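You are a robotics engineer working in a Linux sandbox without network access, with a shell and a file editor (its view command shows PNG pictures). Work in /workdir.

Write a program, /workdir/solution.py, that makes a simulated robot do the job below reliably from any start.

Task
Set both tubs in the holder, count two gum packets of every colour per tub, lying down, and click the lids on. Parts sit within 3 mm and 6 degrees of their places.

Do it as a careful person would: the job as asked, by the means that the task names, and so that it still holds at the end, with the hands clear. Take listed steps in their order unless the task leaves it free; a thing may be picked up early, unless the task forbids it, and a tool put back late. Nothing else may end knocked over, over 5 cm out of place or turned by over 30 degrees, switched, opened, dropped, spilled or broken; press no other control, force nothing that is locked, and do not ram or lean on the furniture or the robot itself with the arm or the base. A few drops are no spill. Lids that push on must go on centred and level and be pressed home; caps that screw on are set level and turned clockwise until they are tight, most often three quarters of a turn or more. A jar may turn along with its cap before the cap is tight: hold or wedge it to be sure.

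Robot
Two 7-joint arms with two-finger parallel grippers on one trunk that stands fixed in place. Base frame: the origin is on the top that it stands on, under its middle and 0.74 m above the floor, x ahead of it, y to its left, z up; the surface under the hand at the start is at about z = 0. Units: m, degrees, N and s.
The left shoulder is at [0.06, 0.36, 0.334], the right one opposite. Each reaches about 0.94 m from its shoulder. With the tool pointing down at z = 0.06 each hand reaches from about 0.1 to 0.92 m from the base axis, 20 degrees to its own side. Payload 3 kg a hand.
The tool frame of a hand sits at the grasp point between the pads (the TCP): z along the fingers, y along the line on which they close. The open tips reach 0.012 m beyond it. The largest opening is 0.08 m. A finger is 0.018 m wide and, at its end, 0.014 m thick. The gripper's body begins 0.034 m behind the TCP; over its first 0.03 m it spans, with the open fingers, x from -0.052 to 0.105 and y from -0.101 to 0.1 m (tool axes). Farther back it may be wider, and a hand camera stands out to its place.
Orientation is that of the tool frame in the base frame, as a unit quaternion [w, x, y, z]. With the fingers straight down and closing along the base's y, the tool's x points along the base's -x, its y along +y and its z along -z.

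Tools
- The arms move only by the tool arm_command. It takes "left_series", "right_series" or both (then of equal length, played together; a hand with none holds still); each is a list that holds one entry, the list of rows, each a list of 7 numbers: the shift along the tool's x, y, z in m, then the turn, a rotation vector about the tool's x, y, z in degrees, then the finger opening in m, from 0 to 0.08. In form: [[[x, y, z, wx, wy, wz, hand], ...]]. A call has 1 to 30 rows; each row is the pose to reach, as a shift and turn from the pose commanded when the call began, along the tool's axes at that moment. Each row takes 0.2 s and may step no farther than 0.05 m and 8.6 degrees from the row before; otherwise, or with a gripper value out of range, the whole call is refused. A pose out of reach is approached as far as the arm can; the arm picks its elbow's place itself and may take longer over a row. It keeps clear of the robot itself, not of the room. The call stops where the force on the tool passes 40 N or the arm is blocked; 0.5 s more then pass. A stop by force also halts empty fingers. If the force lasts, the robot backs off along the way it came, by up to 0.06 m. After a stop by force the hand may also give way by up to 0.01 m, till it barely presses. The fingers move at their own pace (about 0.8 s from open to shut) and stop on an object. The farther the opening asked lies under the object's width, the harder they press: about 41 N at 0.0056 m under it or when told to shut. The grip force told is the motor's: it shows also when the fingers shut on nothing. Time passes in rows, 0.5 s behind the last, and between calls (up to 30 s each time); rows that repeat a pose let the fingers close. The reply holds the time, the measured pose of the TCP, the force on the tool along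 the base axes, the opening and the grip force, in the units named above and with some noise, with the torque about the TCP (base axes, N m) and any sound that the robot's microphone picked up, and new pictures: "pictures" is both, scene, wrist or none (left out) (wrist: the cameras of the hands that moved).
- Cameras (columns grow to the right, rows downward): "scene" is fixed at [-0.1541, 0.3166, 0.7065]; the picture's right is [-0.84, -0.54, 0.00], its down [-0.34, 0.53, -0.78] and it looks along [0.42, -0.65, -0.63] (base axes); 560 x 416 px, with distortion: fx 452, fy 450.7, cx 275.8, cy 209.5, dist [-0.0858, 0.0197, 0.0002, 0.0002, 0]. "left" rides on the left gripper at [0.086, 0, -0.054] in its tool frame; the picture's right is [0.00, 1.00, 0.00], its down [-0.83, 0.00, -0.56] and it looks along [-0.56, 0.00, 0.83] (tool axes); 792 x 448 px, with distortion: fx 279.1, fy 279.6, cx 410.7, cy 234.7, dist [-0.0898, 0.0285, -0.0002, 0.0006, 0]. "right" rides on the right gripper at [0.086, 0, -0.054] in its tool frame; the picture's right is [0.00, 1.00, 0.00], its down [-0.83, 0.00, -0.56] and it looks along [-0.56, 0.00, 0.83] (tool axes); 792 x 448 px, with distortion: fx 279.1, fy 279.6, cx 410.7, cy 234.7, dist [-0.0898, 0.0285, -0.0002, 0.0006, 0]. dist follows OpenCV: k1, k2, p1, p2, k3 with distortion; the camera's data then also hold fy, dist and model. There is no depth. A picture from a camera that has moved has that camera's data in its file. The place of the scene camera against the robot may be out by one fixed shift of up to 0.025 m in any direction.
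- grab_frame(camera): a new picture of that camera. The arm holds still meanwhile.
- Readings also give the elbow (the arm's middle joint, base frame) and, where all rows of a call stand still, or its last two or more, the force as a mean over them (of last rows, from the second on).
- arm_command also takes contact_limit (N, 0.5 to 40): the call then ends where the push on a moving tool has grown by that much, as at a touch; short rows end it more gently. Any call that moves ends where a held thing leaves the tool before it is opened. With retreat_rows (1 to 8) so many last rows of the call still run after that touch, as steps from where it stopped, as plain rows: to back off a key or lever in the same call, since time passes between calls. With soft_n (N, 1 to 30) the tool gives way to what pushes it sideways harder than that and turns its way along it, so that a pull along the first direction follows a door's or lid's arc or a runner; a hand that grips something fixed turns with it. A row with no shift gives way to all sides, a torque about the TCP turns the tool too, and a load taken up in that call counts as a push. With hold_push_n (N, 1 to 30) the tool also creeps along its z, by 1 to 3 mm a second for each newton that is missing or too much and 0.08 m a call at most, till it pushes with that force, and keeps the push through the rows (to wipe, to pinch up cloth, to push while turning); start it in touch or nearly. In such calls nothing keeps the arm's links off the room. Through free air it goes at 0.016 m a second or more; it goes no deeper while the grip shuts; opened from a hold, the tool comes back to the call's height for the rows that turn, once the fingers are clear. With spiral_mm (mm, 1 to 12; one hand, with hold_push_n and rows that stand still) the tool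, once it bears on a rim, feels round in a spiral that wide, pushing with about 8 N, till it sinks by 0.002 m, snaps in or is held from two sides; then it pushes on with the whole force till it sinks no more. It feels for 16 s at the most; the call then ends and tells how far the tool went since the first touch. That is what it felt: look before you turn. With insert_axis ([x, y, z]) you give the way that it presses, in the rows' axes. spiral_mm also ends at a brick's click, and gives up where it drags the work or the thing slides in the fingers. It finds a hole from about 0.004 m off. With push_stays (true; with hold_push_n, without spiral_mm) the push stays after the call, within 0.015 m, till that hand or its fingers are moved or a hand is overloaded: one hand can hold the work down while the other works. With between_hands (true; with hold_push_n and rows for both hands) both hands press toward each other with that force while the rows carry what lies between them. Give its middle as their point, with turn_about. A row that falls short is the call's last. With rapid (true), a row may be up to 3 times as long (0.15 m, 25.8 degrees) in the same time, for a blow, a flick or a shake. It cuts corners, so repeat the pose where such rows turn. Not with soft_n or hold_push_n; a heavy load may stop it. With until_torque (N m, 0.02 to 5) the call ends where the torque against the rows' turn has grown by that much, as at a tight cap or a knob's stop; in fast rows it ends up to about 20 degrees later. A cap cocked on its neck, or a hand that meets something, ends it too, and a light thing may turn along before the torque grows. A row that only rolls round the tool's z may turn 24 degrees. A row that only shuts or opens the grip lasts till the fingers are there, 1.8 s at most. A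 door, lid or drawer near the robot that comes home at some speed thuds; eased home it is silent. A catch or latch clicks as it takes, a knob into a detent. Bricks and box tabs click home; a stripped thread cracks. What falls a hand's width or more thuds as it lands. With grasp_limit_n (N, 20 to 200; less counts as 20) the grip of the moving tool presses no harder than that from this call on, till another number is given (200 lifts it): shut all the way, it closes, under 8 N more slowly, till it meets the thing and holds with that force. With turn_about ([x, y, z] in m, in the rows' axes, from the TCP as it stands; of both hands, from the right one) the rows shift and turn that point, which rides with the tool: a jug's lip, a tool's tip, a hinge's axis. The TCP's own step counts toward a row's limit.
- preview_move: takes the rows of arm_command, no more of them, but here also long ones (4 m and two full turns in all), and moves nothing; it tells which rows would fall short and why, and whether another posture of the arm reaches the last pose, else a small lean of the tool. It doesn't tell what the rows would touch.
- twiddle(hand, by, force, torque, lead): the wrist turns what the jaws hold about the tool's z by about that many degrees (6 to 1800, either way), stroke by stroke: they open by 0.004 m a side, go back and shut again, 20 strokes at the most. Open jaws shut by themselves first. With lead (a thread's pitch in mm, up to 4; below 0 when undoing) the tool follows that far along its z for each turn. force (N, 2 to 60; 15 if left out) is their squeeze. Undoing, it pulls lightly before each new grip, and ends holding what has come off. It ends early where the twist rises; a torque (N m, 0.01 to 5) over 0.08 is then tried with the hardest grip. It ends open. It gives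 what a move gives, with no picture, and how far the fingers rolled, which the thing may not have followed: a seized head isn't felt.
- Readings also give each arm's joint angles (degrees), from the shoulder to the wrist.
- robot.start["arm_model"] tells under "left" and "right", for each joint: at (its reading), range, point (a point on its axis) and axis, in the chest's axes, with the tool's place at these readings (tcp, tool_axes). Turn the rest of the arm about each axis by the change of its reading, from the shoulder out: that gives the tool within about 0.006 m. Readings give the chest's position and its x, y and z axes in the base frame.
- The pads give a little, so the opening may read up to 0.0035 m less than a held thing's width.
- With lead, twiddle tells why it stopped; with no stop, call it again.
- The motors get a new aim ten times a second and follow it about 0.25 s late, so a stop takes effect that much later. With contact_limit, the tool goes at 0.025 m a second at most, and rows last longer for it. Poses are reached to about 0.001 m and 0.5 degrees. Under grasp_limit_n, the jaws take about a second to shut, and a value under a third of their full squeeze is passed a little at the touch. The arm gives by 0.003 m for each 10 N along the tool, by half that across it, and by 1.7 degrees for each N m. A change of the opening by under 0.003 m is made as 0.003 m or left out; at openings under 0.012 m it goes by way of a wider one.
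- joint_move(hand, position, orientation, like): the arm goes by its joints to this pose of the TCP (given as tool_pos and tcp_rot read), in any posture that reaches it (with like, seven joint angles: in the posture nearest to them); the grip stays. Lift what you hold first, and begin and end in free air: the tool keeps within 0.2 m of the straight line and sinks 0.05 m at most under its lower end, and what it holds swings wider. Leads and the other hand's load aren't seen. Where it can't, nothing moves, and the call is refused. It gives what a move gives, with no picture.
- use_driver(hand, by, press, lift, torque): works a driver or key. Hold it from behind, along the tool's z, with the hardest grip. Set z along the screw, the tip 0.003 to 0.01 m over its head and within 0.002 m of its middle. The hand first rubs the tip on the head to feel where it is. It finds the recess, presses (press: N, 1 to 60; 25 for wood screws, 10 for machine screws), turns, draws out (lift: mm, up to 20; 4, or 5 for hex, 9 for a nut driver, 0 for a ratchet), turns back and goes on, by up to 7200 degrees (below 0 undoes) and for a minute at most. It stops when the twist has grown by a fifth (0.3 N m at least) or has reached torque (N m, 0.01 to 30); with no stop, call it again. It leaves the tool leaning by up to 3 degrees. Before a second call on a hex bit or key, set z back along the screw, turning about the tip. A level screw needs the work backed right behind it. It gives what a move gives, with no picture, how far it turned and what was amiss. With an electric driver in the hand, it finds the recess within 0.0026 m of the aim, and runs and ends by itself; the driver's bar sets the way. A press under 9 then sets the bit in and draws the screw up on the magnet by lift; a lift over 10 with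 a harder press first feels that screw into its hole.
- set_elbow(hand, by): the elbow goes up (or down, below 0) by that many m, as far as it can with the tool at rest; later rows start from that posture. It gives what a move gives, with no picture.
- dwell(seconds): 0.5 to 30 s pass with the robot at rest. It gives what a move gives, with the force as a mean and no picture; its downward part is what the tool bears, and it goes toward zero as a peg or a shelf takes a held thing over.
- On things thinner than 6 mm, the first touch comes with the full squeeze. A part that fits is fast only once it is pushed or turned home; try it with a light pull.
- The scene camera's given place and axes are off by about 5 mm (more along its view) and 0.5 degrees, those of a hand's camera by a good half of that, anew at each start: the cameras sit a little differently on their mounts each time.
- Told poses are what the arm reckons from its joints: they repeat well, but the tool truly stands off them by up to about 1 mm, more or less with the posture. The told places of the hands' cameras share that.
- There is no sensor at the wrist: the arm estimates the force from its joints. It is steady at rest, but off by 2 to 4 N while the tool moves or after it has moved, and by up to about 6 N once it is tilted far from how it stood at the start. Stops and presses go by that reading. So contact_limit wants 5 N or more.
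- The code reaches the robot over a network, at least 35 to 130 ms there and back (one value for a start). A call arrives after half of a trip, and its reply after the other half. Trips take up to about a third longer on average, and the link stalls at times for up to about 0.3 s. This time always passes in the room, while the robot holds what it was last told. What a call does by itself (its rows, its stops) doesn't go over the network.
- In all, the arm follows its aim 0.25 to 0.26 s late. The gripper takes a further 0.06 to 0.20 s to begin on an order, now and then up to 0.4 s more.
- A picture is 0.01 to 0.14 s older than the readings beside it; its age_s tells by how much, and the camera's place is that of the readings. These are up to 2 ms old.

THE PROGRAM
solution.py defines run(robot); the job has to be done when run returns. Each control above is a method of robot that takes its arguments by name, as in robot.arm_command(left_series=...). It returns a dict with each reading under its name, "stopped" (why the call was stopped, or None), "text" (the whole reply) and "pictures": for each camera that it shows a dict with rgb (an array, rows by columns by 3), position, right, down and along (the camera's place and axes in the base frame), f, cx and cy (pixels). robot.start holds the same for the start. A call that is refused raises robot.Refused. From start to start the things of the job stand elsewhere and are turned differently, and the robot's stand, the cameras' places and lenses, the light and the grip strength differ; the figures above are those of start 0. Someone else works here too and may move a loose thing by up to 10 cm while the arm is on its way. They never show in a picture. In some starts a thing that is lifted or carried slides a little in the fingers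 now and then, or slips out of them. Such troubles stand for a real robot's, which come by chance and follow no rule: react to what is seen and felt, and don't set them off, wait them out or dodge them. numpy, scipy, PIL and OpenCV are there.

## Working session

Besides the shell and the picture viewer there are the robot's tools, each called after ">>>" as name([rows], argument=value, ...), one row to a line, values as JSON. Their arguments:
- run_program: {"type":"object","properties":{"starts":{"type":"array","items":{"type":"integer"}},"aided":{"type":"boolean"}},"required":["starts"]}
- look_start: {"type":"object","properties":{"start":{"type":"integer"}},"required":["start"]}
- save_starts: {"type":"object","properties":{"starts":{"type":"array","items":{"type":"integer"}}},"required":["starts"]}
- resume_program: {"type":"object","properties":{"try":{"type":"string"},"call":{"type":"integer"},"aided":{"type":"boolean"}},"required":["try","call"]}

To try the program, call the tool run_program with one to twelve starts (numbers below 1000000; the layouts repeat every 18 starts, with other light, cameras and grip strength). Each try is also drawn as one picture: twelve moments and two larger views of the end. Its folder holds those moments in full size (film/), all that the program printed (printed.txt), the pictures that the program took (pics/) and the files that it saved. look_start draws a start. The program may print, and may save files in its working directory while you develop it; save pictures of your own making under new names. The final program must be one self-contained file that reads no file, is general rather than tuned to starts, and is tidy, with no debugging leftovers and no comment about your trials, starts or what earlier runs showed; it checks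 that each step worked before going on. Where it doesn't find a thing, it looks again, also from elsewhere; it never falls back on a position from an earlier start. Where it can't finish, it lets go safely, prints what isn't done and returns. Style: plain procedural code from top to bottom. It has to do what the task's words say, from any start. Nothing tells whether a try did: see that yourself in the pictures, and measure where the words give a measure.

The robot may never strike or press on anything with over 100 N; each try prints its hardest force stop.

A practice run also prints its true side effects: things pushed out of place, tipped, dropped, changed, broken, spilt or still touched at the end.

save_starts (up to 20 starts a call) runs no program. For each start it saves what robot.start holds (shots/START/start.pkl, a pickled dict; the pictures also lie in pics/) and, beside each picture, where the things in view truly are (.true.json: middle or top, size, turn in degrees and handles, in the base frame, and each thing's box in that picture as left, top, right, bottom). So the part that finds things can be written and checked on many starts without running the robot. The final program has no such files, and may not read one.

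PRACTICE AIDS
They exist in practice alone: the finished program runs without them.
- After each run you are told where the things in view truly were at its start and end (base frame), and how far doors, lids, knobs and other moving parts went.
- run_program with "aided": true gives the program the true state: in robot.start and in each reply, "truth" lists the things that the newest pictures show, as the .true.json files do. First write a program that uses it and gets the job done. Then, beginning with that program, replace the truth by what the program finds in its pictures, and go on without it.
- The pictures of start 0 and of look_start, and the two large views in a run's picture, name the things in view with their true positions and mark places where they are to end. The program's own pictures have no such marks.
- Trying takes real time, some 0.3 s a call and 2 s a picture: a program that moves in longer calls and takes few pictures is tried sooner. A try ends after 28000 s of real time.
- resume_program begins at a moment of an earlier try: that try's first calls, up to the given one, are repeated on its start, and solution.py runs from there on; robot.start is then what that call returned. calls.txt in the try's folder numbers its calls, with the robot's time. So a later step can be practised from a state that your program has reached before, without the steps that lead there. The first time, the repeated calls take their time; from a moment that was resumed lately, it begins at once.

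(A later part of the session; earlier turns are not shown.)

```bash
cd /workdir; cat dev/kin1.py dev/plan.py
```

```text
# ---------------------------------------------------------------- the arms' joints

def link_step(k, angle):
    return frame("x", LINK_TWIST[k], (LINK_A[k], 0, 0)) @ frame("z", angle, (0, 0, LINK_D[k]))


def flange_to_tool(hand):
    return frame("z", 180 - JOINT_ZERO[hand][6], (0, 0, WRIST_TO_TCP))


def link_frames(hand, joints):
    angles = np.atleast_2d(joints) * JOINT_SIGN[hand] + JOINT_ZERO[hand]
    frames = [np.broadcast_to(moved(*ARM_FOOT[hand]), (len(angles), 4, 4))]
    for k in range(7):
        frames.append(frames[-1] @ link_step(k, angles[:, k]))
    frames.append(frames[-1] @ flange_to_tool(hand))
    return frames


def postures(hand, tool, rolls=None):
    """All joint angles that give this tool pose, for a sweep of the last joint."""
    rolls = np.arange(-204.0, 115, 3) if rolls is None else np.atleast_1d(rolls)
    q7 = np.repeat(rolls, 2) * JOINT_SIGN[hand][6] + JOINT_ZERO[hand][6]
    wrist = tool @ np.linalg.inv(flange_to_tool(hand)) @ np.linalg.inv(link_step(6, q7))
    back = ARM_FOOT[hand] + (0, 0, LINK_D[0]) - wrist[:, :3, 3]
    back = np.einsum("nji,nj->ni", wrist[:, :3, :3], back)
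    upper, fore, offset = LINK_D[2], LINK_D[4], LINK_A[3]
    a, b = np.hypot(upper, offset), np.hypot(fore, offset)
    with np.errstate(invalid="ignore"):
        inner = np.arccos((a * a + b * b - (back ** 2).sum(1)) / (2 * a * b))
        q4 = inner - np.pi - np.arctan2(offset, upper) - np.arctan2(offset, fore)
        along = -fore - upper * np.cos(q4) + offset * np.sin(q4)
        across = offset - offset * np.cos(q4) - upper * np.sin(q4)
        spread = np.arccos(along / np.hypot(back[:, 0], back[:, 1]))
    q6 = np.arctan2(back[:, 0], back[:, 1]) + spread * np.tile([1, -1], len(rolls))
    q5 = np.arctan2(back[:, 2] * across, (back[:, 0] * np.cos(q6) - back[:, 1] * np.sin(q6)) * across)
    ok = np.isfinite(q5)
    q4, q5, q6 = np.degrees([q4[ok], q5[ok], q6[ok]])
    R = wrist[ok, :3, :3] @ (link_step(3, q4) @ link_step(4, q5) @ link_step(5, q6))[:, :3, :3].transpose(0, 2, 1)
    found = []
    for s in (1, -1):
        q1, q2, q3 = np.degrees([np.arctan2(s * R[:, 1, 2], s * R[:, 0, 2]), s * np.arccos(np.clip(R[:, 2, 2], -1, 1)),
                                 np.arctan2(s * R[:, 2, 1], -s * R[:, 2, 0])])
        found.append(np.stack([q1, q2, q3, q4, q5, q6, q7[ok]], 1))
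    joints = (np.concatenate(found) - JOINT_ZERO[hand]) * JOINT_SIGN[hand]
    middle = (JOINT_LOW + JOINT_HIGH) / 2
    joints = (joints - middle + 180) % 360 - 180 + middle
    return joints[((joints > JOINT_LOW) & (joints < JOINT_HIGH)).all(1)]


# ---------------------------------------------------------------- keeping clear

def things_of(*kinds):
    return [thing for thing in THINGS if thing["kind"] in kinds]


def all_but(*ignored):
    return [thing for thing in THINGS if not any(thing is other for other in ignored) and thing["pose"] is not None]


def box_of(thing):
    if thing["kind"] == "card":
        return thing["pose"] @ frame("y", 29, (CARD_FACE[0, 0], 0, 0)) @ moved(0.073, 0, 0.152), np.array([0.075, 0.212, 0.154])
    size = np.array(MODELS[thing["kind"]]["size"])
    return thing["pose"] @ moved(z=size[2] / 2), size / 2


def obstacles(*ignored):
    return MAST_BOXES + FIXED + [box_of(thing) for thing in all_but(*ignored)]


def box_gaps(middles, radii, boxes):
    """The least distance from each set of balls to the boxes."""
    least = np.ones(len(middles))
    low, high = middles.min((0, 1)), middles.max((0, 1))
    for pose, half in boxes:
        extent = abs(pose[:3, :3]) @ half + np.max(radii) + 0.05
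        if (pose[:3, 3] + extent > low).all() and (pose[:3, 3] - extent < high).all():
            beyond = abs((middles - pose[:3, 3]) @ pose[:3, :3]) - half
            distance = np.sqrt((beyond.clip(0) ** 2).sum(-1)) + beyond.max(-1).clip(None, 0)
            least = np.minimum(least, (distance - radii).min(-1))
    return least


def ball_gaps(middles, radii, others, other_radii):
    return (norm(middles[:, :, None] - others[:, None], axis=-1) - radii[:, None] - other_radii).min((1, 2))


def surface(kind):
    """Points all over a thing, in its frame."""
    length, width, height = MODELS[kind]["size"]
    return np.concatenate([grid(np.linspace(-length, length, 5) / 2, np.linspace(-width, width, 4) / 2, z).reshape(-1, 3) for z in (0, height)])


def tool_room(tools, opening, boxes, load=None):
    """How far the hand, and what it holds, keeps from the room and the arms' feet at each of these poses."""
    tools = np.array(tools)
    balls = np.concatenate([HAND_BALLS] + [(FINGER_BALLS + (0, opening / 2, 0, 0)) * (1, side, 1, 1) for side in (1, -1)])
    wider = np.where(np.arange(len(balls)) < len(HAND_BALLS), 0, 0.022)
    if load:
        points = apply(load["hold"], surface(load["thing"]["kind"]))
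        balls, wider = np.r_[balls, np.c_[points, np.zeros(len(points))]], np.r_[wider, np.full(len(points), -0.015)]
    middles, radii = balls[:, :3] @ tools[:, :3, :3].transpose(0, 2, 1) + tools[:, None, :3, 3], balls[:, 3]
    table = (middles[..., 2] - radii)[:, :len(HAND_BALLS)].min(1)
    return np.minimum.reduce([box_gaps(middles, radii, boxes), ball_gaps(middles, radii + wider, FOOT_BALLS[None, :, :3], FOOT_BALLS[:, 3]), table])


def arm_balls(hand, joints):
    frames = link_frames(hand, joints)
    return np.stack([frames[int(link)][:, :3] @ (x, y, z, 1) for link, x, y, z, _ in ARM_BALLS], 1)


def arm_room(hand, joints, boxes, other_joints=PARKED):
    """How far the links keep from the room and from the robot in each of these postures."""
    middles, radii = arm_balls(hand, joints), ARM_BALLS[:, 4]
    links, outer = slice(UPPER_ARM.stop, -4), slice(UPPER_ARM.stop, None)
    own = ball_gaps(middles[:, FOREARM], radii[FOREARM], middles[:, UPPER_ARM], radii[UPPER_ARM])
    other = ball_gaps(middles[:, outer], radii[outer], arm_balls(OTHER[hand], other_joints), radii)
    room = np.minimum(box_gaps(middles[:, links], radii[links], boxes), (middles[..., 2] - radii)[:, links].min(1))
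    shoulder = norm(middles[:, 16] - ARM_FOOT[OTHER[hand]] - (0, 0, LINK_D[0]), axis=1)
    return np.minimum.reduce([own - 0.014, other - 0.014, room - 0.01, shoulder - 0.275])


def squeeze(room):
    """The cost of having only so much room."""
    return np.where(room < 0.003, np.inf, 6 * (1 - room / 0.016).clip(0) ** 2)


def strain(hand, joints):
    """The cost of each posture: near the joints' ends, with elbow or wrist swung out, or like one that the robot has refused."""
    slack = np.minimum(joints - JOINT_LOW, JOINT_HIGH - joints)
    costs = (((10 - slack).clip(0) / 5) ** 2).sum(1) + ((joints[:, [0, 2, 4]] / (130, 80, 80)) ** 2).sum(1)
    twist, bend = abs(joints[:, 4]), joints[:, 5]
    costs += ((20 - bend) / 10).clip(0, 1) * ((twist - 25) / 5).clip(0)
    costs[(twist > 100) | (twist > 40) & (bend < 15)] = np.inf
    for refused in ARMS[hand]["refused"]:
        costs[abs(joints - refused).max(1) < 10] = np.inf
    return costs


def next_posture(hand, tool, joints, boxes):
    """The posture that the arm can slide into from these joints on its way to a pose nearby, and its cost."""
    options = postures(hand, tool, joints[6] + np.arange(-45, 45.1, 1.5))
    options = options[abs(options - joints).max(1) < 50]
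    if len(options) == 0:
        return None, np.inf
    costs = strain(hand, options) + squeeze(arm_room(hand, options, boxes))
    best = np.argmin(costs + (((options - joints) / 30) ** 2).sum(1))
    return options[best], costs[best]


def best_posture(hand, tools, boxes):
    """The posture at the first of these poses from which the arm follows them all most easily, and its cost."""
    options = postures(hand, tools[-1])
    options = options[np.argsort(strain(hand, options))[:100]]
    if len(options) == 0:
        return None, np.inf
    costs = strain(hand, options) + squeeze(arm_room(hand, options, boxes))
    for _ in range(3):
        joints, worst = options[np.argmin(costs)], costs.min()
        costs[abs(options - joints).max(1) < 25] = np.inf
        for tool in tools[-2::-1]:
            if np.isfinite(worst):
                joints, cost = next_posture(hand, tool, joints, boxes)
                worst = max(worst, cost)
        if np.isfinite(worst):
            return joints, float(worst)
    return None, np.inf


def plan_route(hand, goal):
    """Postures that lead to the goal's in clear straight moves of the joints, or None."""
    arm = ARMS[hand]
    start, boxes = arm["joints"], obstacles()

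    def along(a, b):
        return np.linspace(a, b, int(abs(b - a).max() / 3) + 3)

    def room(joints):
        tools = link_frames(hand, joints)[-1]
        return np.minimum.reduce([tool_room(tools, max(arm["opening"], 0), boxes, arm["load"]), tools[:, 2, 3] - 0.09,
                                  arm_room(hand, joints, boxes, ARMS[OTHER[hand]]["joints"]), -tools[:, 2, 2] - 0.45])

    def clear(a, b):
        joints = along(a, b)
        ends = [slack - 0.002 + abs(joints - end).max(1) * 0.0003 for end, slack in zip((start, goal), end_rooms)]
        return (room(joints) > np.minimum.reduce(ends + [np.full(len(joints), 0.02)])).all()

    def hops(a, b):
        places = link_frames(hand, along(a, b))[-1][:, :3, 3]
        stray = norm(places - np.linspace(places[0], places[-1], len(places)), axis=1).max()
        if stray < 0.13 and places[:, 2].min() > min(places[0, 2], places[-1, 2]) - 0.03:
            return [b]
        return hops(a, (a + b) / 2) + hops((a + b) / 2, b)

    end_rooms = room(np.array([start, goal]))
    if clear(start, goal):
        return hops(start, goal)
    vias = [np.array([swing, lift, 0, bend, 0, 180 - lift - bend, roll]) for swing in range(-105, 91, 15)
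            for lift, bend in ((-15, 135), (-15, 110), (5, 135)) for roll in (start[6], (start[6] + goal[6]) / 2, goal[6])]
    for joints in (start, (start + goal) / 2, goal):
        tool = link_frames(hand, joints)[-1][0]
        for x, z in ((0, 0.07), (0, 0.16), (0.07, 0.05), (0.12, 0.12), (-0.08, 0.1)):
            raised, cost = next_posture(hand, moved(x, 0, z) @ tool, joints, boxes)
            vias += [raised] if np.isfinite(cost) else []
    vias = np.array(vias)
    vias = sorted(vias[(room(vias) > 0.02) & np.isfinite(strain(hand, vias))], key=lambda via: norm(via - start) + norm(via - goal))
    outward, inward = [], []
    for via in vias:
        leaves, arrives = clear(start, via), clear(via, goal)
        if leaves and arrives:
            return hops(start, via) + hops(via, goal)
        outward += [via] * bool(leaves)
        inward += [via] * bool(arrives)
    for a, b in sorted(((a, b) for a in outward for b in inward), key=lambda ab: norm(ab[0] - start) + norm(ab[0] - ab[1]) + norm(ab[1] - goal))[:150]:
        if clear(a, b):
            return hops(start, a) + hops(a, b) + hops(b, goal)
    return None


# ---------------------------------------------------------------- choosing grips

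def grip(penalty, opening, width, z, turn, pitch=0, roll=0, x=0.0, y=0.0):
    """tool: the hand's pose in the thing's frame. hold: the thing's pose in the hand, once the pads have squared it."""
    return {"penalty": penalty, "opening": opening, "width": width, "tool": down(z, turn, pitch, roll, x, y),
            "hold": inv(down(z, turn, pitch, 0, x, y)), "name": (opening, turn, pitch, roll, x, y)}


def plain_grips(kind):
    """Grips with which a thing can go straight to its place."""
    if kind in ROW:
        return [grip(abs(pitch) / 4 + abs(roll) / 6, 0.028, 0.008, 0.0265, turn, pitch, roll)
                for turn in (0, 180) for pitch in (0, 8, -8, 14, -14) for roll in (0, 6, -6, 11, -11)]
    z, pitches = {"tub": (0.052, (0, 10, -10, 20, -20)), "lid": (0.02, (0, 10, -10))}[kind]
    return [grip(abs(pitch) / 8 + abs(x) * 100 + (opening < 0.08), opening, 0.058, z, turn, pitch, 0, x)
            for turn in (0, 180) for pitch in pitches for x in (0, 0.01, -0.01) for opening in (0.08, 0.07)]


def awkward_grips(kind):
    """Grips that serve only to move a thing to where it is easier to get at. Flat things are slid under the fingertips."""
    leans = (0, 15, -15, 28, -28, 40, -40)
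    if kind in ROW:
        return ([grip(abs(pitch) / 20 + abs(roll) / 8 + abs(x) * 50, 0.028, 0.008, 0.0225, turn, pitch, roll, x)
                 for turn in (0, 180) for pitch in leans for roll in (0, 11, -11) for x in (0, 0.015, -0.015)]
                + [grip(2 + abs(pitch) / 20, 0.064, 0.046, 0.0225, turn, pitch) for turn in (90, 270) for pitch in leans])
    if kind == "tub":
        return ([grip(abs(pitch) / 20 + abs(x) * 50, 0.074, 0.058, 0.054, turn, pitch, 0, x)
                 for turn in (0, 180) for pitch in leans for x in (0, 0.02, -0.02)]
                + [grip(2 + abs(pitch) / 20, 0.026, 0.003, 0.057, turn + flip, pitch, 0, side * x, side * y)
                   for turn, x, y in ((0, 0, 0.0275), (90, 0.0375, 0)) for flip in (0, 180) for side in (1, -1) for pitch in leans[:5]])
    if kind == "lid":
        return [grip(abs(pitch) / 10 + abs(x) * 60, 0.02, 0, 0.028, turn, pitch, 0, x)
                for turn in range(0, 360, 20) for pitch in leans[:3] for x in (0, 0.015, -0.015)]
    spots = [(0.06, 0, x, 0) for x in (0, 0.046, -0.046)] + [(0.032, 90, x, y) for x in (0.023, -0.023, 0.069, -0.069) for y in (0.039, -0.039)]
    return [grip(abs(pitch) / 10 + np.hypot(x, y) * 30, opening, 0, 0.026, turn + flip, pitch, 0, x, y)
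            for opening, turn, x, y in spots for flip in (0, 180) for pitch in leans[:3]]


def approaches(tool):
    """Ways down to a pose, as (penalty, [hover, ready, pose]): from straight above, or from the side away from a foot."""
    foot = min(ARM_FOOT.values(), key=lambda foot: norm(tool[:2, 3] - foot[:2]))
    away = (tool[:2, 3] - foot[:2]) / norm(tool[:2, 3] - foot[:2])
    return [(shift * 20, [moved(*away * shift, max(HOVER - tool[2, 3], 0.07)) @ tool, moved(z=READY) @ tool, tool])
            for shift in ((0, 0.04, 0.08) if norm(tool[:2, 3] - foot[:2]) < 0.3 else (0,))]


def filled_in(stops):
    return [stops[0]] + [pose for a, b in zip(stops, stops[1:]) for pose in between(a, b, 3)]


def hand_change(hand):
    return float(norm(ARMS[hand]["joints"] - PARKED) < 30)


def plan_pick(thing, grips, limit, onward):
    """The easiest way to take the thing, counting the cost of what is to follow; None if all cost more than the limit."""
    boxes, options, later = obstacles(thing), [], {}
    for grip in grips:
        for penalty, stops in approaches(thing["pose"] @ grip["tool"]):
            cost = grip["penalty"] + penalty + squeeze(tool_room(filled_in(stops), grip["opening"], boxes).min())
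            options += [(cost + hand_change(hand), hand, grip, stops, (hand, grip["name"], penalty)) for hand in HANDS]
    best = None
    for cost, hand, grip, stops, name in sorted(options, key=lambda option: option[0]):
        held = (hand, grip["hold"].tobytes())
        if cost + later.get(held, 0) < limit and name not in thing.get("failed", ()):
            joints, effort = best_posture(hand, stops, boxes)
            if cost + effort < limit and held not in later:
                later[held] = onward(hand, grip)
            cost += effort + later.get(held, 0)
            if cost < limit:
                limit, best = cost, {"thing": thing, "hand": hand, "grip": grip, "stops": stops, "joints": joints, "name": name, "cost": cost}
    return best


def on_table(pose, opening):
    """A goal. touches: the things that the hand may come near there. opening: the fingers' as they let go."""
    return {"pose": pose, "touches": [], "opening": opening, "hover": HOVER}


def plan_put(hand, thing, hold, goal):
    """The easier of the two ways round to bring a held thing down on the goal."""
    boxes = obstacles(thing, *goal["touches"])
    ways = []
    for turn in (0, 180):
        tool = goal["pose"] @ frame("z", turn) @ inv(hold)
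        stops = [moved(z=max(goal["hover"] - tool[2, 3], 0.04)) @ tool, tool]
        cost = squeeze(tool_room(filled_in(stops), goal["opening"], boxes).min())
        joints, effort = best_posture(hand, stops, boxes) if np.isfinite(cost) else (None, np.inf)
        ways.append({"turn": turn, "joints": joints, "cost": float(cost + effort)})
    return min(ways, key=lambda way: way["cost"])


def plan_delivery(things, goals, limit):
    """The easiest way to bring one of the things straight to one of the goals."""
    best = None
    for thing in things:
        for goal in goals:
            way = plan_pick(thing, plain_grips(thing["kind"]), limit, lambda hand, grip: plan_put(hand, thing, grip["hold"], goal)["cost"])
            if way:
                limit, best = way["cost"], {**way, "goal": goal}
    return best


def place(thing, pose):
    """Notes a thing's new pose; what stands on it goes along."""
    for rider in THINGS:
        if rider.get("on") is thing:
            place(rider, pose @ inv(thing["pose"]) @ rider["pose"])
    thing["pose"] = pose


def table_room(thing, poses):
    """How far the thing would keep from the others and from the table's edge at each of these poses."""
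    length, width, height = MODELS[thing["kind"]]["size"]
    points = grid(np.linspace(-length, length, 13) / 2, np.linspace(-width, width, 11) / 2, height / 2).reshape(-1, 3)
    points = np.array([apply(pose, points) for pose in poses])
    riders = [other for other in THINGS if other.get("on") is thing]
    return np.minimum(box_gaps(points, 0, obstacles(thing, *riders) + FOOT_BOXES), points[..., 0].min(1) - WORK_AREA[0])


def slide_places(thing):
    """Poses to which the thing can be slid, the handiest first."""
    pose = thing["pose"]
    steps = [(abs(far - 0.033) + abs(turn) * 0.0008, moved(*apply(frame("z", way), (far, 0, 0))) @ pose @ frame("z", turn))
             for far in (0.02, 0.033, 0.055, 0.08, 0.12, 0.17) for way in range(0, 360, 30) for turn in (0, 18, -18, 40, -40)]
    least = min(table_room(thing, [pose])[0] - 0.001, 0.006)
    return [goal for _, goal in sorted(steps, key=lambda step: step[0]) if table_room(thing, between(pose, goal, 6)).min() > least]


def free_places(thing, near):
    """Poses on the bare table with room all round for the thing, the nearest first."""
    spots = [frame("z", turn, (x, y, 0)) for x in np.arange(0.2, 0.6, 0.05) for y in np.arange(-0.7, 0.7, 0.05) for turn in (0, 90, 45, 135)]
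    return sorted((spot for spot, room in zip(spots, table_room(thing, spots)) if room > 0.035), key=lambda spot: apart(spot, near))[::3]


def plan_shift(thing, pose):
    """The easiest way to slide or carry the thing to this pose on the table."""
    start, boxes = thing["pose"], obstacles(thing)

    def carried(hand, grip):
        return plan_put(hand, thing, grip["hold"], on_table(pose, grip["opening"]))["cost"]

    def slid(hand, grip):
        tools = [step @ grip["tool"] for step in [start] + between(start, pose, 3)]
        tools.append(moved(z=READY) @ tools[-1])
        cost = squeeze(tool_room(tools, grip["opening"], still).min())
        return cost + (best_posture(hand, tools[::-1], boxes)[1] if np.isfinite(cost) else 0)

    still = obstacles(thing, *[other for other in THINGS if other.get("on") is thing])
    way = plan_pick(thing, awkward_grips(thing["kind"]), HARD, slid if thing["kind"] in SLID else carried)
    return way and {**way, "to": pose}


def plan_easing(thing, goals):
    """A way to move the thing, or the rack that it stands in, so that it can then be brought to one of the goals."""
    for mover in [thing["on"], thing] if thing.get("on") else [thing]:
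        start, tries = mover["pose"], 0
        if not plan_pick(mover, awkward_grips(mover["kind"]), HARD, lambda hand, grip: 0):
            continue
        for pose in (slide_places(mover) if mover["kind"] in SLID else free_places(mover, start))[:150]:
            place(mover, pose)
            helps = plan_delivery([thing], goals, EASY - 3)
            place(mover, start)
            way = plan_shift(mover, pose) if helps else None
            tries += bool(helps)
            if way:
                return way
            if tries > 12:
                break
    return None


def plan_looks(spot, hands=HANDS):
    """Postures from which a hand's camera sees this spot, one for each side, the easiest first."""
    boxes, found = obstacles(), []
    tall = [box for box in boxes + FOOT_BOXES if corners(box)[:, 2].max() > 0.1]
    for turn in range(0, 360, 45):
        for back in (0.02, 0.1, 0.19):
            tool = frame("z", turn, (*spot[:2, 3], 0)) @ down(0.2, x=-back)
            sight = np.linspace(apply(tool, CAMERA), spot[:3, 3] + (0, 0, 0.03), 12)
            if tool_room([tool], 0.08, boxes)[0] > 0.02 and box_gaps(sight[None], 0, tall)[0] > 0.015:
                for hand in hands:
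                    joints, cost = best_posture(hand, [tool], boxes)
                    cost += back * 15 + hand_change(hand) * 2 + (0.5 if turn % 180 else 0) + (1 if turn % 90 else 0)
                    found += [(cost + norm(joints - ARMS[hand]["joints"]) / 300, hand, joints, turn)] if np.isfinite(cost) else []
    best = {}
    for _, hand, joints, turn in sorted(found, key=lambda look: look[0]):
        best.setdefault(turn, (hand, joints))
    return list(best.values())
```

```bash
cd /workdir; sed -n 1,300p dev/job.py
```

```text
# ---------------------------------------------------------------- moving

class Setback(Exception):
    """A step did not work as planned."""


def note(reply):
    for hand, arm in ARMS.items():
        w, *vector = reply[hand + "_tcp_rot"]
        arm["tool"] = moved(*reply[hand + "_tool_pos"])
        arm["tool"][:3, :3] = Rotation.from_quat([*vector, w]).as_matrix()
        arm.update(joints=np.array(reply[hand + "_joint angles"], float), opening=reply[hand + "_opening"], force=reply[hand + "_ft_force"])
        arm.setdefault("aim", arm["tool"])
    LINK["reply"] = reply


def check_load(hand):
    arm = ARMS[hand]
    if arm["load"] and not 0.6 * arm["load"]["width"] < arm["opening"] + 0.001 < arm["load"]["width"] + 0.005:
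        thing, arm["load"] = arm["load"]["thing"], None
        thing.update(pose=None, near=arm["tool"])
        raise Setback(f"the {thing['kind']} is not in the {hand} hand")


def glide(hand, *stops, opening=None, step=0.03, rest=0, **options):
    """Moves the tool in straight lines through the stops; tells whether it got to the last."""
    arm = ARMS[hand]
    arm["order"] = arm["order"] if opening is None else opening
    poses = []
    for start, end in zip((arm["aim"],) + stops, stops or (arm["aim"],)):
        change = difference(start, end)
        poses += between(start, end, int(max(norm(change[:3]) / 1000 / step, norm(change[3:]) / 6)) + 1)
    poses += poses[-1:] * rest
    for first in range(0, len(poses), 30):
        batch = poses[first:first + 30]
        rows = [[*(difference(arm["aim"], pose) / (1000, 1000, 1000, 1, 1, 1)).tolist(), arm["order"]] for pose in batch]
        note(LINK["robot"].arm_command(**{hand + "_series": [rows]}, **options))
        short = (LINK["reply"]["stopped"] or "out of reach" in LINK["reply"]["text"] or "hold_push_n" in options
                 or apart(arm["tool"], batch[-1]) > 0.004)
        arm["aim"] = arm["tool"] if short else batch[-1]
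        check_load(hand)
        if short:
            return False
    return True


def go(hand, *stops, **options):
    if not glide(hand, *stops, **options):
        raise Setback(f"the {hand} hand was held up")


def hop(hand, joints):
    """One move by the joints. Where the robot refuses the posture, the elbow is swung further and further."""
    arm, tool = ARMS[hand], link_frames(hand, joints)[-1][0]
    *vector, w = Rotation.from_matrix(tool[:3, :3]).as_quat().tolist()
    swung = postures(hand, tool, joints[6] + np.arange(-40, 41, 8))
    swung = sorted((other for other in swung if 5 < abs(other - joints).max() < 60
                    and arm_room(hand, other, obstacles(), ARMS[OTHER[hand]]["joints"])[0] > 0.005), key=lambda other: norm(other - joints))
    for like in [joints] + swung:
        try:
            note(LINK["robot"].joint_move(hand=hand, position=tool[:3, 3].tolist(), orientation=[w, *vector], like=like.tolist()))
        except LINK["robot"].Refused:
            arm["refused"].append(like)
            continue
        arm["aim"] = arm["tool"] if LINK["reply"]["stopped"] else tool
        check_load(hand)
        if LINK["reply"]["stopped"]:
            raise Setback(f"the {hand} arm was held up")
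        return
    raise Setback(f"the {hand} arm refuses the way")


def travel(hand, joints):
    """Brings the arm to this posture, with the other one out of the way."""
    arm = ARMS[hand]
    if norm(difference(arm["tool"], link_frames(hand, joints)[-1][0])) < 6 and abs(arm["joints"] - joints).max() < 25:
        return
    if joints is not PARKED:
        travel(OTHER[hand], PARKED)
    route = plan_route(hand, joints)
    if route is None:
        arm["refused"].append(joints)
        raise Setback(f"the {hand} arm has no clear way")
    for via in route:
        hop(hand, via)


def rise(hand, height=HOVER):
    """Lifts the hand straight up; near an arm's foot it also backs away from it."""
    tool = ARMS[hand]["aim"]
    if tool[2, 3] < height - 0.005:
        ways = [[ready, moved(z=height - hover[2, 3]) @ hover] for _, (hover, ready, _) in approaches(tool)]
        ways = [way[1:] if height - tool[2, 3] < READY else way for way in ways]
        glide(hand, *max(ways, key=lambda way: min(tool_room(way[-1:], ARMS[hand]["opening"], MAST_BOXES)[0], 0.01)))


def lower(hand, tool, limit=7):
    """Goes down slowly till the load touches; gives how far above this pose that is."""
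    for _ in range(2):
        glide(hand, moved(z=-0.004) @ tool, step=0.003, contact_limit=limit)
        height = ARMS[hand]["tool"][2, 3] - tool[2, 3]
        if height < 0.003:
            break
    return height


def feel_down(hand, above, below, shifts):
    """Goes down; where something is in the way, it tries again at the next of the shifts. Gives the one that was free."""
    for shift in shifts:
        go(hand, shift @ above, rest=1)
        if glide(hand, shift @ below, step=0.005, rest=1, contact_limit=8):
            return shift
        above = moved(z=ARMS[hand]["tool"][2, 3] + 0.006 - below[2, 3]) @ below
        go(hand, shift @ above)
    return None


def feel_round(hand, force, width):
    """Presses the load down, feeling in a spiral for the place where it sinks."""
    glide(hand, rest=2, hold_push_n=force, spiral_mm=width, insert_axis=(-ARMS[hand]["aim"][2, :3]).tolist())


def clicked():
    return "snap" in str(LINK["reply"].get("heard"))


def let_go(hand, opening):
    ARMS[hand]["load"] = None
    glide(hand, opening=opening, rest=1)


# ---------------------------------------------------------------- looking

def snap(hand, opening=None):
    glide(hand, opening=opening, rest=1, pictures="wrist")
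    arm = ARMS[hand]
    arm["aim"] = arm["tool"]
    return make_view(hand, LINK["reply"]["pictures"][hand], arm["tool"], arm["opening"])


def look(hand, opening=None):
    return bare(snap(hand, opening))


def survey(x, pitch):
    """Pictures of the whole table from high up."""
    views = []
    for hand, y in (("left", 0.68), ("left", 0.42), ("left", 0.14), ("right", -0.12), ("right", -0.4), ("right", -0.68)):
        joints, cost = best_posture(hand, [down(0.44, 0, pitch, x=x, y=y)], obstacles())
        if np.isfinite(cost):
            travel(hand, joints)
            views.append(snap(hand, 0.08))
    for hand in HANDS:
        if hand not in MOUNT:
            calibrate(hand, views)
    return [bare(view) for view in views]


def around(pose, reach=0.15):
    return pose[0, 3] - reach, pose[0, 3] + reach, pose[1, 3] - reach, pose[1, 3] + reach


def is_other(thing, pose):
    """Whether a thing that shows at this pose is another one of the kind, which is known already."""
    gap = 0.015 if thing["kind"] in ROW else 0.04
    return any(other["kind"] == thing["kind"] and apart(other["pose"], pose) < gap for other in all_but(thing))


def masked(views, things):
    return [without(view, [solid(thing) for thing in things], 1) for view in views]


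def large_things(*ignored):
    return [thing for thing in all_but(*ignored) if thing["kind"] not in ROW]


def refit(thing, views, freedom=ON_TABLE, near=False):
    """Brings the thing's pose up to date from these views; tells whether they show it. near: it has just been seen there."""
    model, packet = MODELS[thing["kind"]], thing["kind"] in ROW
    views = views if packet else masked(views, large_things(thing))
    needed = model["close"] * (0.6 if near else 1)
    pose, support = fit_outline(views, thing["pose"], model["outlines"], freedom, (10, 5, 2))
    if support < needed and not near and not packet:
        for found in find(views, thing["kind"], around(thing["pose"])):
            other, better = fit_outline(views, found["pose"], model["outlines"], reaches=(4, 2))
            if better > support and not is_other(thing, other):
                pose, support = turned_like(other, thing["pose"]), better
    if support >= needed:
        place(thing, pose)
    return support >= needed


def views_from(looks):
    for hand, joints in looks:
        try:
            travel(hand, joints)
        except Setback:
            continue
        yield snap(hand, 0.08)


def close_views(spot, count=3):
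    """Views of a spot from near by, from one side after another."""
    return (bare(view) for view in views_from(plan_looks(spot)[:count]))


def confirm(thing):
    return any(refit(thing, [view]) for view in close_views(thing["pose"], 2))


def tune(hand, holder):
    """Settles the camera's mount, and where the holder stands as this arm reckons."""
    looks = sorted(plan_looks(holder["pose"], [hand])[:5], key=lambda look: look[1][6])
    views = list(views_from(looks))
    if len(views) > 1:
        seen = calibrate_finely(hand, views, holder["pose"], [solid(thing) for thing in large_things(holder)])
        ARMS[hand]["offset"] = seen @ inv(holder["pose"])


def read_rack(rack):
    """Finds the rack's exact pose and the colours of the packets in it."""
    THINGS[:] = [thing for thing in THINGS if thing.get("on") is not rack]
    views = []
    for view in close_views(rack["pose"]):
        if refit(rack, [view]):
            views.append(view)
            colours = [colour_at(views, rack["pose"] @ slot) for slot in SLOTS]
            if all(colours):
                break
    if views:
        THINGS.extend({"kind": colour, "pose": rack["pose"] @ slot, "on": rack} for colour, slot in zip(colours, SLOTS) if colour)
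    return bool(views)


def wall_at(x):
    return moved(x + 0.3, 0, 0.5), np.array([0.3, 2, 1])


def find_everything():
    views = []
    for x, pitch in SURVEYS:
        views += survey(x, pitch)
        THINGS.clear()
        spare = {}
        for kind, count in (("card", 2), ("rack", 2), ("holder", 1), ("lid", 2), ("tub", 2)):
            found = find(masked(views, THINGS), kind)
            THINGS.extend(found[:count])
            spare[kind] = found[count:]
        wall = max([solid(card)[:, 0].max() for card in things_of("card")], default=WORK_AREA[1])
        FIXED[:] = clutter(masked(views, THINGS)) + [wall_at(wall)]
        for tub in things_of("tub"):
            while not confirm(tub):
                if not spare["tub"]:
                    THINGS[:] = all_but(tub)
                    break
                tub.update(spare["tub"].pop(0))
        if len(things_of("rack", "holder", "lid", "tub")) == 7 and confirm(*things_of("holder")):
            holder, = things_of("holder")
            holder["pose"] = turned_like(holder["pose"], frame("z", 90))
            for hand in sorted(HANDS, key=hand_change):
                tune(hand, holder)
            if all(read_rack(rack) for rack in things_of("rack")):
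                return
    raise Setback("not all the parts are to be seen")


def find_again(thing):
    """Looks for a thing that is not where it was: round that place first, then all over the table."""
    near = thing["near"]
    thing.update(pose=None, on=None, failed=[])
    for way in (None,) + SURVEYS:
        views = survey(*way) if way else list(close_views(near))
        known = [other for other in all_but(thing) if other["kind"] != "rack" or thing["kind"] not in ROW]
        for found in find(masked(views, known), thing["kind"], WORK_AREA if way else around(near, 0.22))[:3] if views else ():
            thing["pose"] = found["pose"]
            if not is_other(thing, found["pose"]) and (read_rack if thing["kind"] == "rack" else confirm)(thing):
                return
            thing["pose"] = None
    THINGS[:] = [other for other in THINGS if other is not thing]
    raise Setback(f"a {thing['kind']} is lost")


# ---------------------------------------------------------------- taking and moving things

def lose(thing):
    THINGS[:] = [other for other in THINGS if other.get("on") is not thing]
    thing.update(pose=None, near=thing["pose"])
    raise Setback(f"a {thing['kind']} is not where it was")


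def sight(thing, views, near):
    """Checks the thing's pose from the hand that is to take it."""
    before, rack = thing["pose"], thing.get("on")
    rack_seen = rack and (near or refit(rack, views))
    if not refit(thing, views, SIDEWAYS if thing["kind"] in ROW else ON_TABLE, near):
        if rack and not rack_seen:
            lose(rack)
        if not rack or colour_at(views, thing["pose"]) != thing["kind"] and apart(before, thing["pose"]) < 0.012:
```

```bash
cd /workdir; sed -n 301,600p dev/job.py; cat dev/debug.py
```

```text
            lose(thing)
    change = difference(before, thing["pose"])
    if norm(change[:3]) > 12 or norm(change[3:]) > 12:
        thing.update(failed=[], unsure=True)
        raise Setback(f"a {thing['kind']} has been moved")


def come_down(way):
    """Brings the fingers to just above the planned grip, and gives that grip's pose as the camera has it."""
    thing, hand, grip = way["thing"], way["hand"], way["grip"]
    thing.setdefault("failed", []).append(way["name"])
    travel(hand, way["joints"])
    sight(thing, [look(hand, grip["opening"])], near=False)
    go(hand, moved(z=READY) @ thing["pose"] @ grip["tool"])
    sight(thing, [look(hand)], near=True)
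    tool = thing["pose"] @ grip["tool"]
    if tool_room([tool], grip["opening"], obstacles(thing))[0] < 0:
        raise Setback(f"there is no room at the {thing['kind']}")
    return tool


def take(way):
    thing, hand, grip = way["thing"], way["hand"], way["grip"]
    tool = come_down(way)
    go(hand, moved(z=0.022) @ tool, tool, step=0.006, rest=1, contact_limit=8)
    glide(hand, opening=0, grasp_limit_n=25)
    if abs(ARMS[hand]["opening"] + 0.0005 - grip["width"]) > 0.003:
        glide(hand, opening=grip["opening"])
        raise Setback(f"the grip on the {thing['kind']} missed")
    ARMS[hand]["load"] = {"thing": thing, "hold": grip["hold"], "width": grip["width"]}
    thing.update(pose=None, on=None, failed=[])
    go(hand, moved(z=0.012) @ tool, step=0.006)
    rise(hand, max(HOVER, tool[2, 3] + 0.05))


def bring_over(hand, goal):
    """Carries the load to above the goal; gives the pose that it is to take there, as this arm reckons."""
    arm, load = ARMS[hand], ARMS[hand]["load"]
    for _ in range(4):
        way, refused = plan_put(hand, load["thing"], load["hold"], goal), len(arm["refused"])
        if not np.isfinite(way["cost"]):
            break
        try:
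            travel(hand, way["joints"])
        except Setback:
            if len(arm["refused"]) > refused and arm["load"]:
                continue
            raise
        return arm["offset"] @ goal["pose"] @ frame("z", way["turn"])
    raise Setback(f"the {load['thing']['kind']} can't be brought to its place")


def set_down(hand, pose, opening):
    """Puts the load on the bare table."""
    thing, hold = ARMS[hand]["load"]["thing"], ARMS[hand]["load"]["hold"]
    tool = bring_over(hand, on_table(pose, opening)) @ inv(hold)
    go(hand, moved(z=0.03) @ tool)
    lower(hand, tool, 6)
    let_go(hand, opening)
    thing.update(pose=pose, unsure=True)
    rise(hand)


def shift(way):
    """Moves a thing to another place on the table."""
    thing, hand, grip = way["thing"], way["hand"], way["grip"]
    if thing["kind"] not in SLID:
        take(way)
        return set_down(hand, way["to"], grip["opening"])
    tool = come_down(way)
    go(hand, moved(z=0.006) @ tool)
    if glide(hand, moved(z=-0.008) @ tool, step=0.002, contact_limit=6):
        raise Setback(f"the fingers did not meet the {thing['kind']}")
    start, end = thing["pose"], way["to"] @ grip["tool"]
    pressed = moved(z=-0.003) @ ARMS[hand]["aim"]
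    glide(hand, pressed, moved(z=pressed[2, 3] - end[2, 3]) @ end, step=0.006)
    reached = ARMS[hand]["tool"] @ inv(tool) @ start
    place(thing, frame("z", np.degrees(np.arctan2(reached[1, 0], reached[0, 0])), (*reached[:2, 3], 0)))
    rise(hand)
    refit(thing, [look(hand)])
    thing.update(failed=[], slid=thing.get("slid", np.eye(4)) @ inv(start) @ thing["pose"])


def unload():
    """Sets whatever the hands hold on a free place of the table."""
    for hand, arm in ARMS.items():
        if arm["load"]:
            thing, hold, opening = arm["load"]["thing"], arm["load"]["hold"], min(arm["load"]["width"] + 0.02, 0.08)
            spots = (spot for spot in free_places(thing, arm["tool"]) if plan_put(hand, thing, hold, on_table(spot, opening))["cost"] < 8)
            spot = next(spots, None)
            if spot is None:
                raise Setback(f"there is no place for the {thing['kind']}")
            set_down(hand, spot, opening)


def fetch(kind, goals):
    """Takes a thing of this kind for one of the goals, first moving it if it is hard to get at."""
    unload()
    for _ in range(4):
        for thing in [thing for thing in THINGS if thing["pose"] is None]:
            find_again(thing)
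        things = [thing for thing in things_of(kind) if "goal" not in thing]
        for thing in things:
            if thing.pop("unsure", False) and kind in ROW and not thing.get("on"):
                refit(thing, list(close_views(thing["pose"], 4)))
        way = plan_delivery(things, goals, EASY)
        easing = None if way else next(filter(None, (plan_easing(thing, goals) for thing in things)), None)
        if not easing:
            break
        shift(easing)
    way = way or plan_delivery(things, goals, HARD)
    if not way:
        raise Setback(f"no {kind} can be reached")
    take(way)
    return way["hand"], way["thing"], way["goal"]


def keep_trying(step, *details):
    """Does a step; after a setback the hands come clear, and it starts anew."""
    for attempt in range(7):
        try:
            for hand in HANDS if attempt else ():
                rise(hand, HOVER + 0.01)
            step(*details)
            return True
        except Setback as setback:
            print("Setback:", setback)
    return False


# ---------------------------------------------------------------- the steps of the job

def seat_tub():
    holder, = things_of("holder")
    filled = [tub["goal"]["pocket"] for tub in things_of("tub") if "goal" in tub]
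    goals = [{"pose": holder["pose"] @ POCKETS[k], "pocket": k, "touches": [holder], "opening": 0.08, "hover": 0.15} for k in (0, 1) if k not in filled]
    hand, tub, goal = fetch("tub", goals)
    tool = bring_over(hand, goal) @ inv(ARMS[hand]["load"]["hold"])
    look(hand)
    go(hand, moved(z=0.035) @ tool, rest=1)
    if 0.004 < lower(hand, tool) < 0.0135:
        feel_round(hand, 9, 5)
    if ARMS[hand]["tool"][2, 3] > tool[2, 3] + 0.004:
        raise Setback("the tub does not go into its pocket")
    let_go(hand, 0.08)
    tub.update(pose=goal["pose"], goal=goal, packets=[], row=0)
    rise(hand, 0.16)
    look(hand)


def missing(tub):
    """The colours that the tub still lacks, in the order in which they go in."""
    colours = list(FILLING)
    for colour in tub["packets"]:
        if colour in colours:
            colours.remove(colour)
    return colours


def add_packet(tub):
    """Lowers a packet into the tub, and with it pushes those that are there along to make the row."""
    def aside(along=0.0, across=0.0, up=0.0):
        return moved(*tub["pose"][:3, :3] @ (along, across, up) / 1000)

    goal = {"pose": tub["pose"] @ frame("z", 90, (0, 0, PACKET_LIFT)), "touches": things_of("holder", "tub"), "opening": 0.012, "hover": 0.125}
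    hand, packet, goal = fetch(missing(tub)[0], [goal])
    arm = ARMS[hand]
    tool = bring_over(hand, goal) @ inv(arm["load"]["hold"])
    tool = aside(up=6 * norm(tool[:2, 2])) @ tool
    guess, *strokes = STROKES[tub["row"]]
    entry = clear_entry(look(hand), arm["offset"] @ tub["pose"], guess) if tub["row"] else guess
    past_rim = feel_down(hand, aside(entry, 0, 64) @ tool, aside(entry, 0, 42) @ tool, [aside(0, mm) for mm in (0, 2.5, -2.5, 5, -5)])
    if past_rim is None:
        raise Setback("the packet does not go into the tub")
    glide(hand, past_rim @ aside(entry, 0, 20) @ tool, step=0.005, rest=1, contact_limit=8)
    tool = moved(*(arm["aim"] - arm["tool"])[:2, 3]) @ past_rim @ tool
    entries = [aside(mm) for mm in entry + np.array([0, 1.5, -1.5, 3, -3, 5, -5, 8, -8, 11, -11]) if abs(mm) < 7]
    if feel_down(hand, moved(z=arm["aim"][2, 3] - tool[2, 3]) @ tool, tool, entries) is not None:
        for stroke in strokes:
            glide(hand, aside(stroke) @ tool, step=0.004, contact_limit=12)
        side = np.clip((arm["aim"] - tool)[:3, 3] @ tub["pose"][:3, 0] * 1000, -6, 6)
        glide(hand, aside(side, 0, 6) @ tool, step=0.004, rest=1)
        tub["row"] += 1
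    let_go(hand, 0.012)
    THINGS[:] = [thing for thing in THINGS if thing is not packet]
    tub["packets"].append(packet["kind"])
    rise(hand, 0.125)
    look(hand, 0.028)


def measure_hold(hand):
    """Sees how far the lid has slid and tipped between the pads; gives its pose in the hand."""
    view, hold = look(hand), ARMS[hand]["load"]["hold"]
    pose, support = fit_outline([view], view["tool"] @ hold, MODELS["lid"]["outlines"], (8, 0.5, 2, 0, 3, 0), (16, 8, 4, 2))
    return hold @ nudge(difference(view["tool"] @ hold, pose) * (1, 0, 0, 0, 1, 0)) if support > 0.3 else hold


def press_lid(hand, tool, seat):
    """Presses on the middle of a lid with the shut fingertips; tells whether it is home."""
    tips = moved(*(seat - tool)[:2, 3], 0.0275 + seat[2, 3] - tool[2, 3]) @ tool
    go(hand, moved(z=0.02) @ tips, opening=0, rest=5)
    glide(hand, moved(z=-0.004) @ tips, step=0.002, contact_limit=5)
    for _ in range(8):
        if clicked() or ARMS[hand]["force"][2] > 18:
            break
        glide(hand, moved(z=-0.0015) @ ARMS[hand]["aim"], rest=2)
    return clicked() or ARMS[hand]["tool"][2, 3] < tips[2, 3] + 0.002


def close_tub():
    tubs = [tub for tub in things_of("tub") if not missing(tub) and not tub.get("closed")]
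    goals = [{"pose": tub["pose"] @ LID_ON_TUB, "tub": tub, "touches": things_of("holder", "tub"), "opening": 0.08, "hover": 0.135} for tub in tubs]
    hand, lid, goal = fetch("lid", goals)
    seat = bring_over(hand, goal)
    tool = seat @ inv(measure_hold(hand))
    for along in (0, 0.003, -0.003):
        target = moved(*seat[:3, 0] * along) @ tool
        go(hand, moved(z=0.018) @ target, rest=2)
        glide(hand, moved(z=-0.002) @ target, step=0.002, contact_limit=6)
        if not clicked():
            feel_round(hand, 16, 4)
        home = clicked()
        if home or ARMS[hand]["tool"][2, 3] < tool[2, 3] + 0.002:
            break
        go(hand, moved(z=0.014) @ ARMS[hand]["aim"])
    else:
        raise Setback("the lid does not go on")
    let_go(hand, 0.08)
    lid["pose"] = moved(z=0.004) @ goal["pose"]
    go(hand, moved(z=0.04) @ tool)
    look(hand)
    home = press_lid(hand, tool, seat) or home
    rise(hand, 0.15)
    look(hand, 0.08)
    if not home:
        raise Setback("the lid did not click")
    lid.update(pose=goal["pose"], goal=goal)
    goal["tub"]["closed"] = True


def tidy_rack(rack):
    """Slides a rack back that had to be moved far."""
    for _ in range(4):
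        home = rack["pose"] @ inv(rack.get("slid", np.eye(4)))
        change = difference(home, rack["pose"])
        if norm(change[:3]) < 40 and norm(change[3:]) < 24:
            return
        way = next(filter(None, (plan_shift(rack, pose) for pose in between(rack["pose"], home, 4)[:0:-1])), None)
        if way:
            shift(way)
    raise Setback("a rack can't be slid back")


def do_job():
    """Gives what could not be done."""
    for hand, arm in ARMS.items():
        x, _, z = arm["aim"][:3, 3]
        raised = moved(z=max(0.42 - z, 0)) @ arm["aim"]
        glide(hand, raised, moved(x=min(0.48 - x, 0)) @ raised)
    FIXED[:] = [wall_at(0.6), (moved(0.6, 0, 0.14), np.array([0.35, 2, 0.14]))]
    if not keep_trying(find_everything):
        return ["the parts were not all found; nothing is packed"]
    if not (keep_trying(seat_tub) and keep_trying(seat_tub)):
        return ["a tub is not in the holder; nothing is packed"]
    for tub in things_of("tub"):
        while missing(tub) and keep_trying(add_packet, tub):
            pass
    undone = [f"a {colour} packet is missing from a tub" for tub in things_of("tub") for colour in missing(tub)]
    undone += ["a lid is not on" for tub in things_of("tub") if missing(tub) or not keep_trying(close_tub)]
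    return undone + ["a rack is out of place" for rack in things_of("rack") if not keep_trying(tidy_rack, rack)]


def run(robot):
    LINK["robot"] = robot
    note(robot.start)
    undone = do_job()
    keep_trying(unload)
    for hand in HANDS:
        let_go(hand, 0.08)
        keep_trying(travel, hand, PARKED)
    print("Not done: " + "; ".join(undone) if undone else "Both tubs are filled and closed.")


# ================================================================ development only
import pickle, time, sys, os, traceback
_LOG = open("log.txt", "w"); _REC = open("rec.pkl", "wb"); _VIEWS = open("views.pkl", "wb")
_D = {"calls": 0, "pics": 0, "truth": None, "t0": time.time(), "setbacks": []}
np.set_printoptions(precision=4, suppress=True, linewidth=200)
def log(*a): print(*a, file=_LOG, flush=True)
def _p(T):
    if T is None: return "None"
    return "(%.4f %.4f %.4f y%.1f)" % (*T[:3, 3], np.degrees(np.arctan2(T[1, 0], T[0, 0])) % 180)
def _true(kind, T):
    key = "packet" if kind in ROW else kind
    c = [t for t in _D["truth"] or [] if key in t["name"].split()[-1]]
    if not c or T is None: return ""
    mid = apply(T, (0, 0, MODELS[kind]["size"][2] / 2))
    t = min(c, key=lambda t: norm(mid - t["centre"]))
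    return "err[%.1f %.1f %.1f mm %.1f deg tilt %s]" % (*((mid - t["centre"]) * 1000), (np.degrees(np.arctan2(T[1, 0], T[0, 0])) - t["yaw"] + 90) % 180 - 90, t.get("tilt"))
class _Proxy:
    def __init__(s, r): s.r = r; s.Refused = r.Refused; s.start = r.start; s.keep("start", {}, r.start)
    def keep(s, name, kw, r):
        r = dict(r); pics = r.get("pictures") or {}
        r["pictures"] = {k: {**p, "rgb": cv2.imencode(".png", p["rgb"])[1]} for k, p in pics.items()}
        pickle.dump((name, kw, r), _REC); _REC.flush()
        if pics and r.get("truth"): _D["truth"] = r["truth"]
    def __getattr__(s, name):
        def call(**kw):
            f = sys._getframe(1); who = []
            while f and len(who) < 2:
                if f.f_code.co_name not in ("glide", "go", "call", "wrapped", "look", "<genexpr>", "<listcomp>"): who.append(f.f_code.co_name)
                f = f.f_back
            _D["calls"] += 1
            try: r = getattr(s.r, name)(**kw)
            except s.Refused as e:
                log(_D["calls"], name, "REFUSED", *((kw["hand"], np.round(kw["position"], 3), np.round(kw["like"]).tolist()) if name == "joint_move" else (e,))); pickle.dump((name, kw, str(e)), _REC); raise
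            s.keep(name, kw, r)
            h = kw.get("hand") or ("left" if "left_series" in kw else "right")
            extra = {k[:40]: str(v)[:90] for k, v in r.items() if k not in ("text", "t", "pictures", "truth", "stopped", "chest position", "chest axes") and not k.startswith(("left_", "right_", "stopped", "left joints allow", "right joints allow"))}
            off = "" if name != "joint_move" else "like-off %.0f" % abs(np.array(kw["like"]) - r[h + "_joint angles"]).max()
            log(_D["calls"], "t%.0f" % r["t"], "<".join(who), name[:5], h[0], r[h + "_tool_pos"], "F", r[h + "_ft_force"], "op", r[h + "_opening"],
                np.round(r[h + "_joint angles"]).astype(int).tolist(), off, ("STOP " + r["stopped"][:110]) if r["stopped"] else "", extra or "")
            return r
        return call
def _wrap(name, after=None, before=None):
    f = globals()[name]
    def wrapped(*a, **k):
        t = time.process_time(); b = before and before(*a, **k); r = f(*a, **k)
        if after: after(r, time.process_time() - t, b, *a, **k)
        return r
    globals()[name] = wrapped
def _snap(v, dt, b, hand, *a):
    _D["pics"] += 1; v["id"] = _D["calls"]
    load = ARMS[hand]["load"]; f = sys._getframe(2); who = []
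    while f and len(who) < 5: who.append(f.f_code.co_name); f = f.f_back
    pickle.dump({"id": v["id"], "hand": hand, "tool": v["tool"], "opening": v["opening"], "who": who, "mount": dict(MOUNT), "table": dict(TABLE_TONE), "fixed": list(FIXED),
                 "things": [{"kind": t["kind"], "pose": t["pose"], "on": bool(t.get("on")), "packets": list(t.get("packets", []))} for t in THINGS],
                 "load": load and {"kind": load["thing"]["kind"], "hold": load["hold"]}}, _VIEWS); _VIEWS.flush()
    if "close_tub" in who[:3] and _D["truth"]: log("     lids", [(t["name"][-3:], t["centre"], t["yaw"], t.get("tilt")) for t in _D["truth"] if t["name"][-3:] in ("lid", "tub") and norm(np.array(t["centre"][:2]) - v["tool"][:2, 3]) < 0.05])
    if "add_packet" in who[:3] and not load and "come_down" not in who and _D["truth"]:
        for tub in things_of("tub"):
            I = inv(tub["pose"]); P = [(apply(I, t["centre"]) * 1000, t) for t in _D["truth"] if "packet" in t["name"]]
            log("     in tub", sorted((round(p[0]), round(p[1]), round(p[2]), round((t["yaw"] - np.degrees(np.arctan2(I[0, 1], I[0, 0]))) % 180 - 90), t.get("tilt")) for p, t in P if abs(p[0]) < 40 and abs(p[1]) < 30 and p[2] < 70))
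    if load and _D["truth"]: log("     hold", _true(load["thing"]["kind"], v["tool"] @ load["hold"]))
_wrap("snap", _snap)
_wrap("fit_outline", lambda r, *a, **k: _D.__setitem__("sup", _D.get("sup", []) + [round(r[1], 2)]))
def _refit(r, dt, b, thing, views, *a, **k):
    log("     refit", thing["kind"], r, _D["sup"], _p(thing["pose"]), "moved %.1f" % (1000 * apart(b, thing["pose"])), _true(thing["kind"], thing["pose"]), "%.1fs" % dt)
_wrap("refit", _refit, lambda thing, *a, **k: (_D.__setitem__("sup", []), thing["pose"])[1])
def _way(w): return w and (w["thing"]["kind"], _p(w["thing"]["pose"]), w["name"], round(w["cost"], 1), _p(w.get("to")))
_wrap("come_down", None, lambda w: log("== come_down", _way(w)))
_wrap("plan_easing", lambda r, dt, *a: log("== easing", _way(r), "%.0fs" % dt))
_wrap("plan_route", lambda r, dt, *a: (dt > 1.5 or r is None) and log("     route", r and len(r), "%.1fs" % dt, ARMS[a[1]]["joints"], a[2]))
_wrap("tune", lambda r, dt, b, hand, holder: log("== tune", hand, b, "->", difference(np.eye(4), MOUNT[hand]), _p(ARMS[hand]["offset"] @ holder["pose"]), "%.1fs" % dt), lambda hand, holder: difference(np.eye(4), MOUNT[hand]))
_wrap("find_everything", lambda *a: [log("  ", t["kind"], _p(t["pose"]), round(t.get("sure", 0), 2)) for t in THINGS])
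for _n in ("seat_tub", "add_packet", "close_tub", "find_again", "set_down", "tidy_rack"):
    _wrap(_n, None, lambda *a, n=_n: log("=====", n, *[x for x in a if isinstance(x, str)]))
_wrap("clear_entry", lambda r, dt, b, v, p, g: log("     entry %.1f -> %.1f" % (g, r)))
_wrap("measure_hold", lambda r, dt, b, hand: log("     lid hold", difference(ARMS[hand]["load"]["hold"], r), _D["sup"], _true("lid", ARMS[hand]["tool"] @ r)), lambda hand: _D.__setitem__("sup", []))
_print = print
def print(*a, **k):
    if k: return _print(*a, **k)
    _print("!!!!!", *a, file=_LOG, flush=True)
    if a[0] == "Setback:":
        _D["setbacks"].append("%d %s" % (_D["calls"], a[1]))
        if len(_D["setbacks"]) > MAX_SETBACKS: raise KeyboardInterrupt
    else: _print(*a)
MAX_SETBACKS = 14
_run = run
def run(robot):
    try: _run(_Proxy(robot))
    except BaseException:
        log(traceback.format_exc()); _print(traceback.format_exc()[-300:])
    _print("calls", _D["calls"], "pics", _D["pics"], "real %.0fs cpu %.0fs" % (time.time() - _D["t0"], time.process_time()), "setbacks", len(_D["setbacks"]), _D["setbacks"][:4])
```

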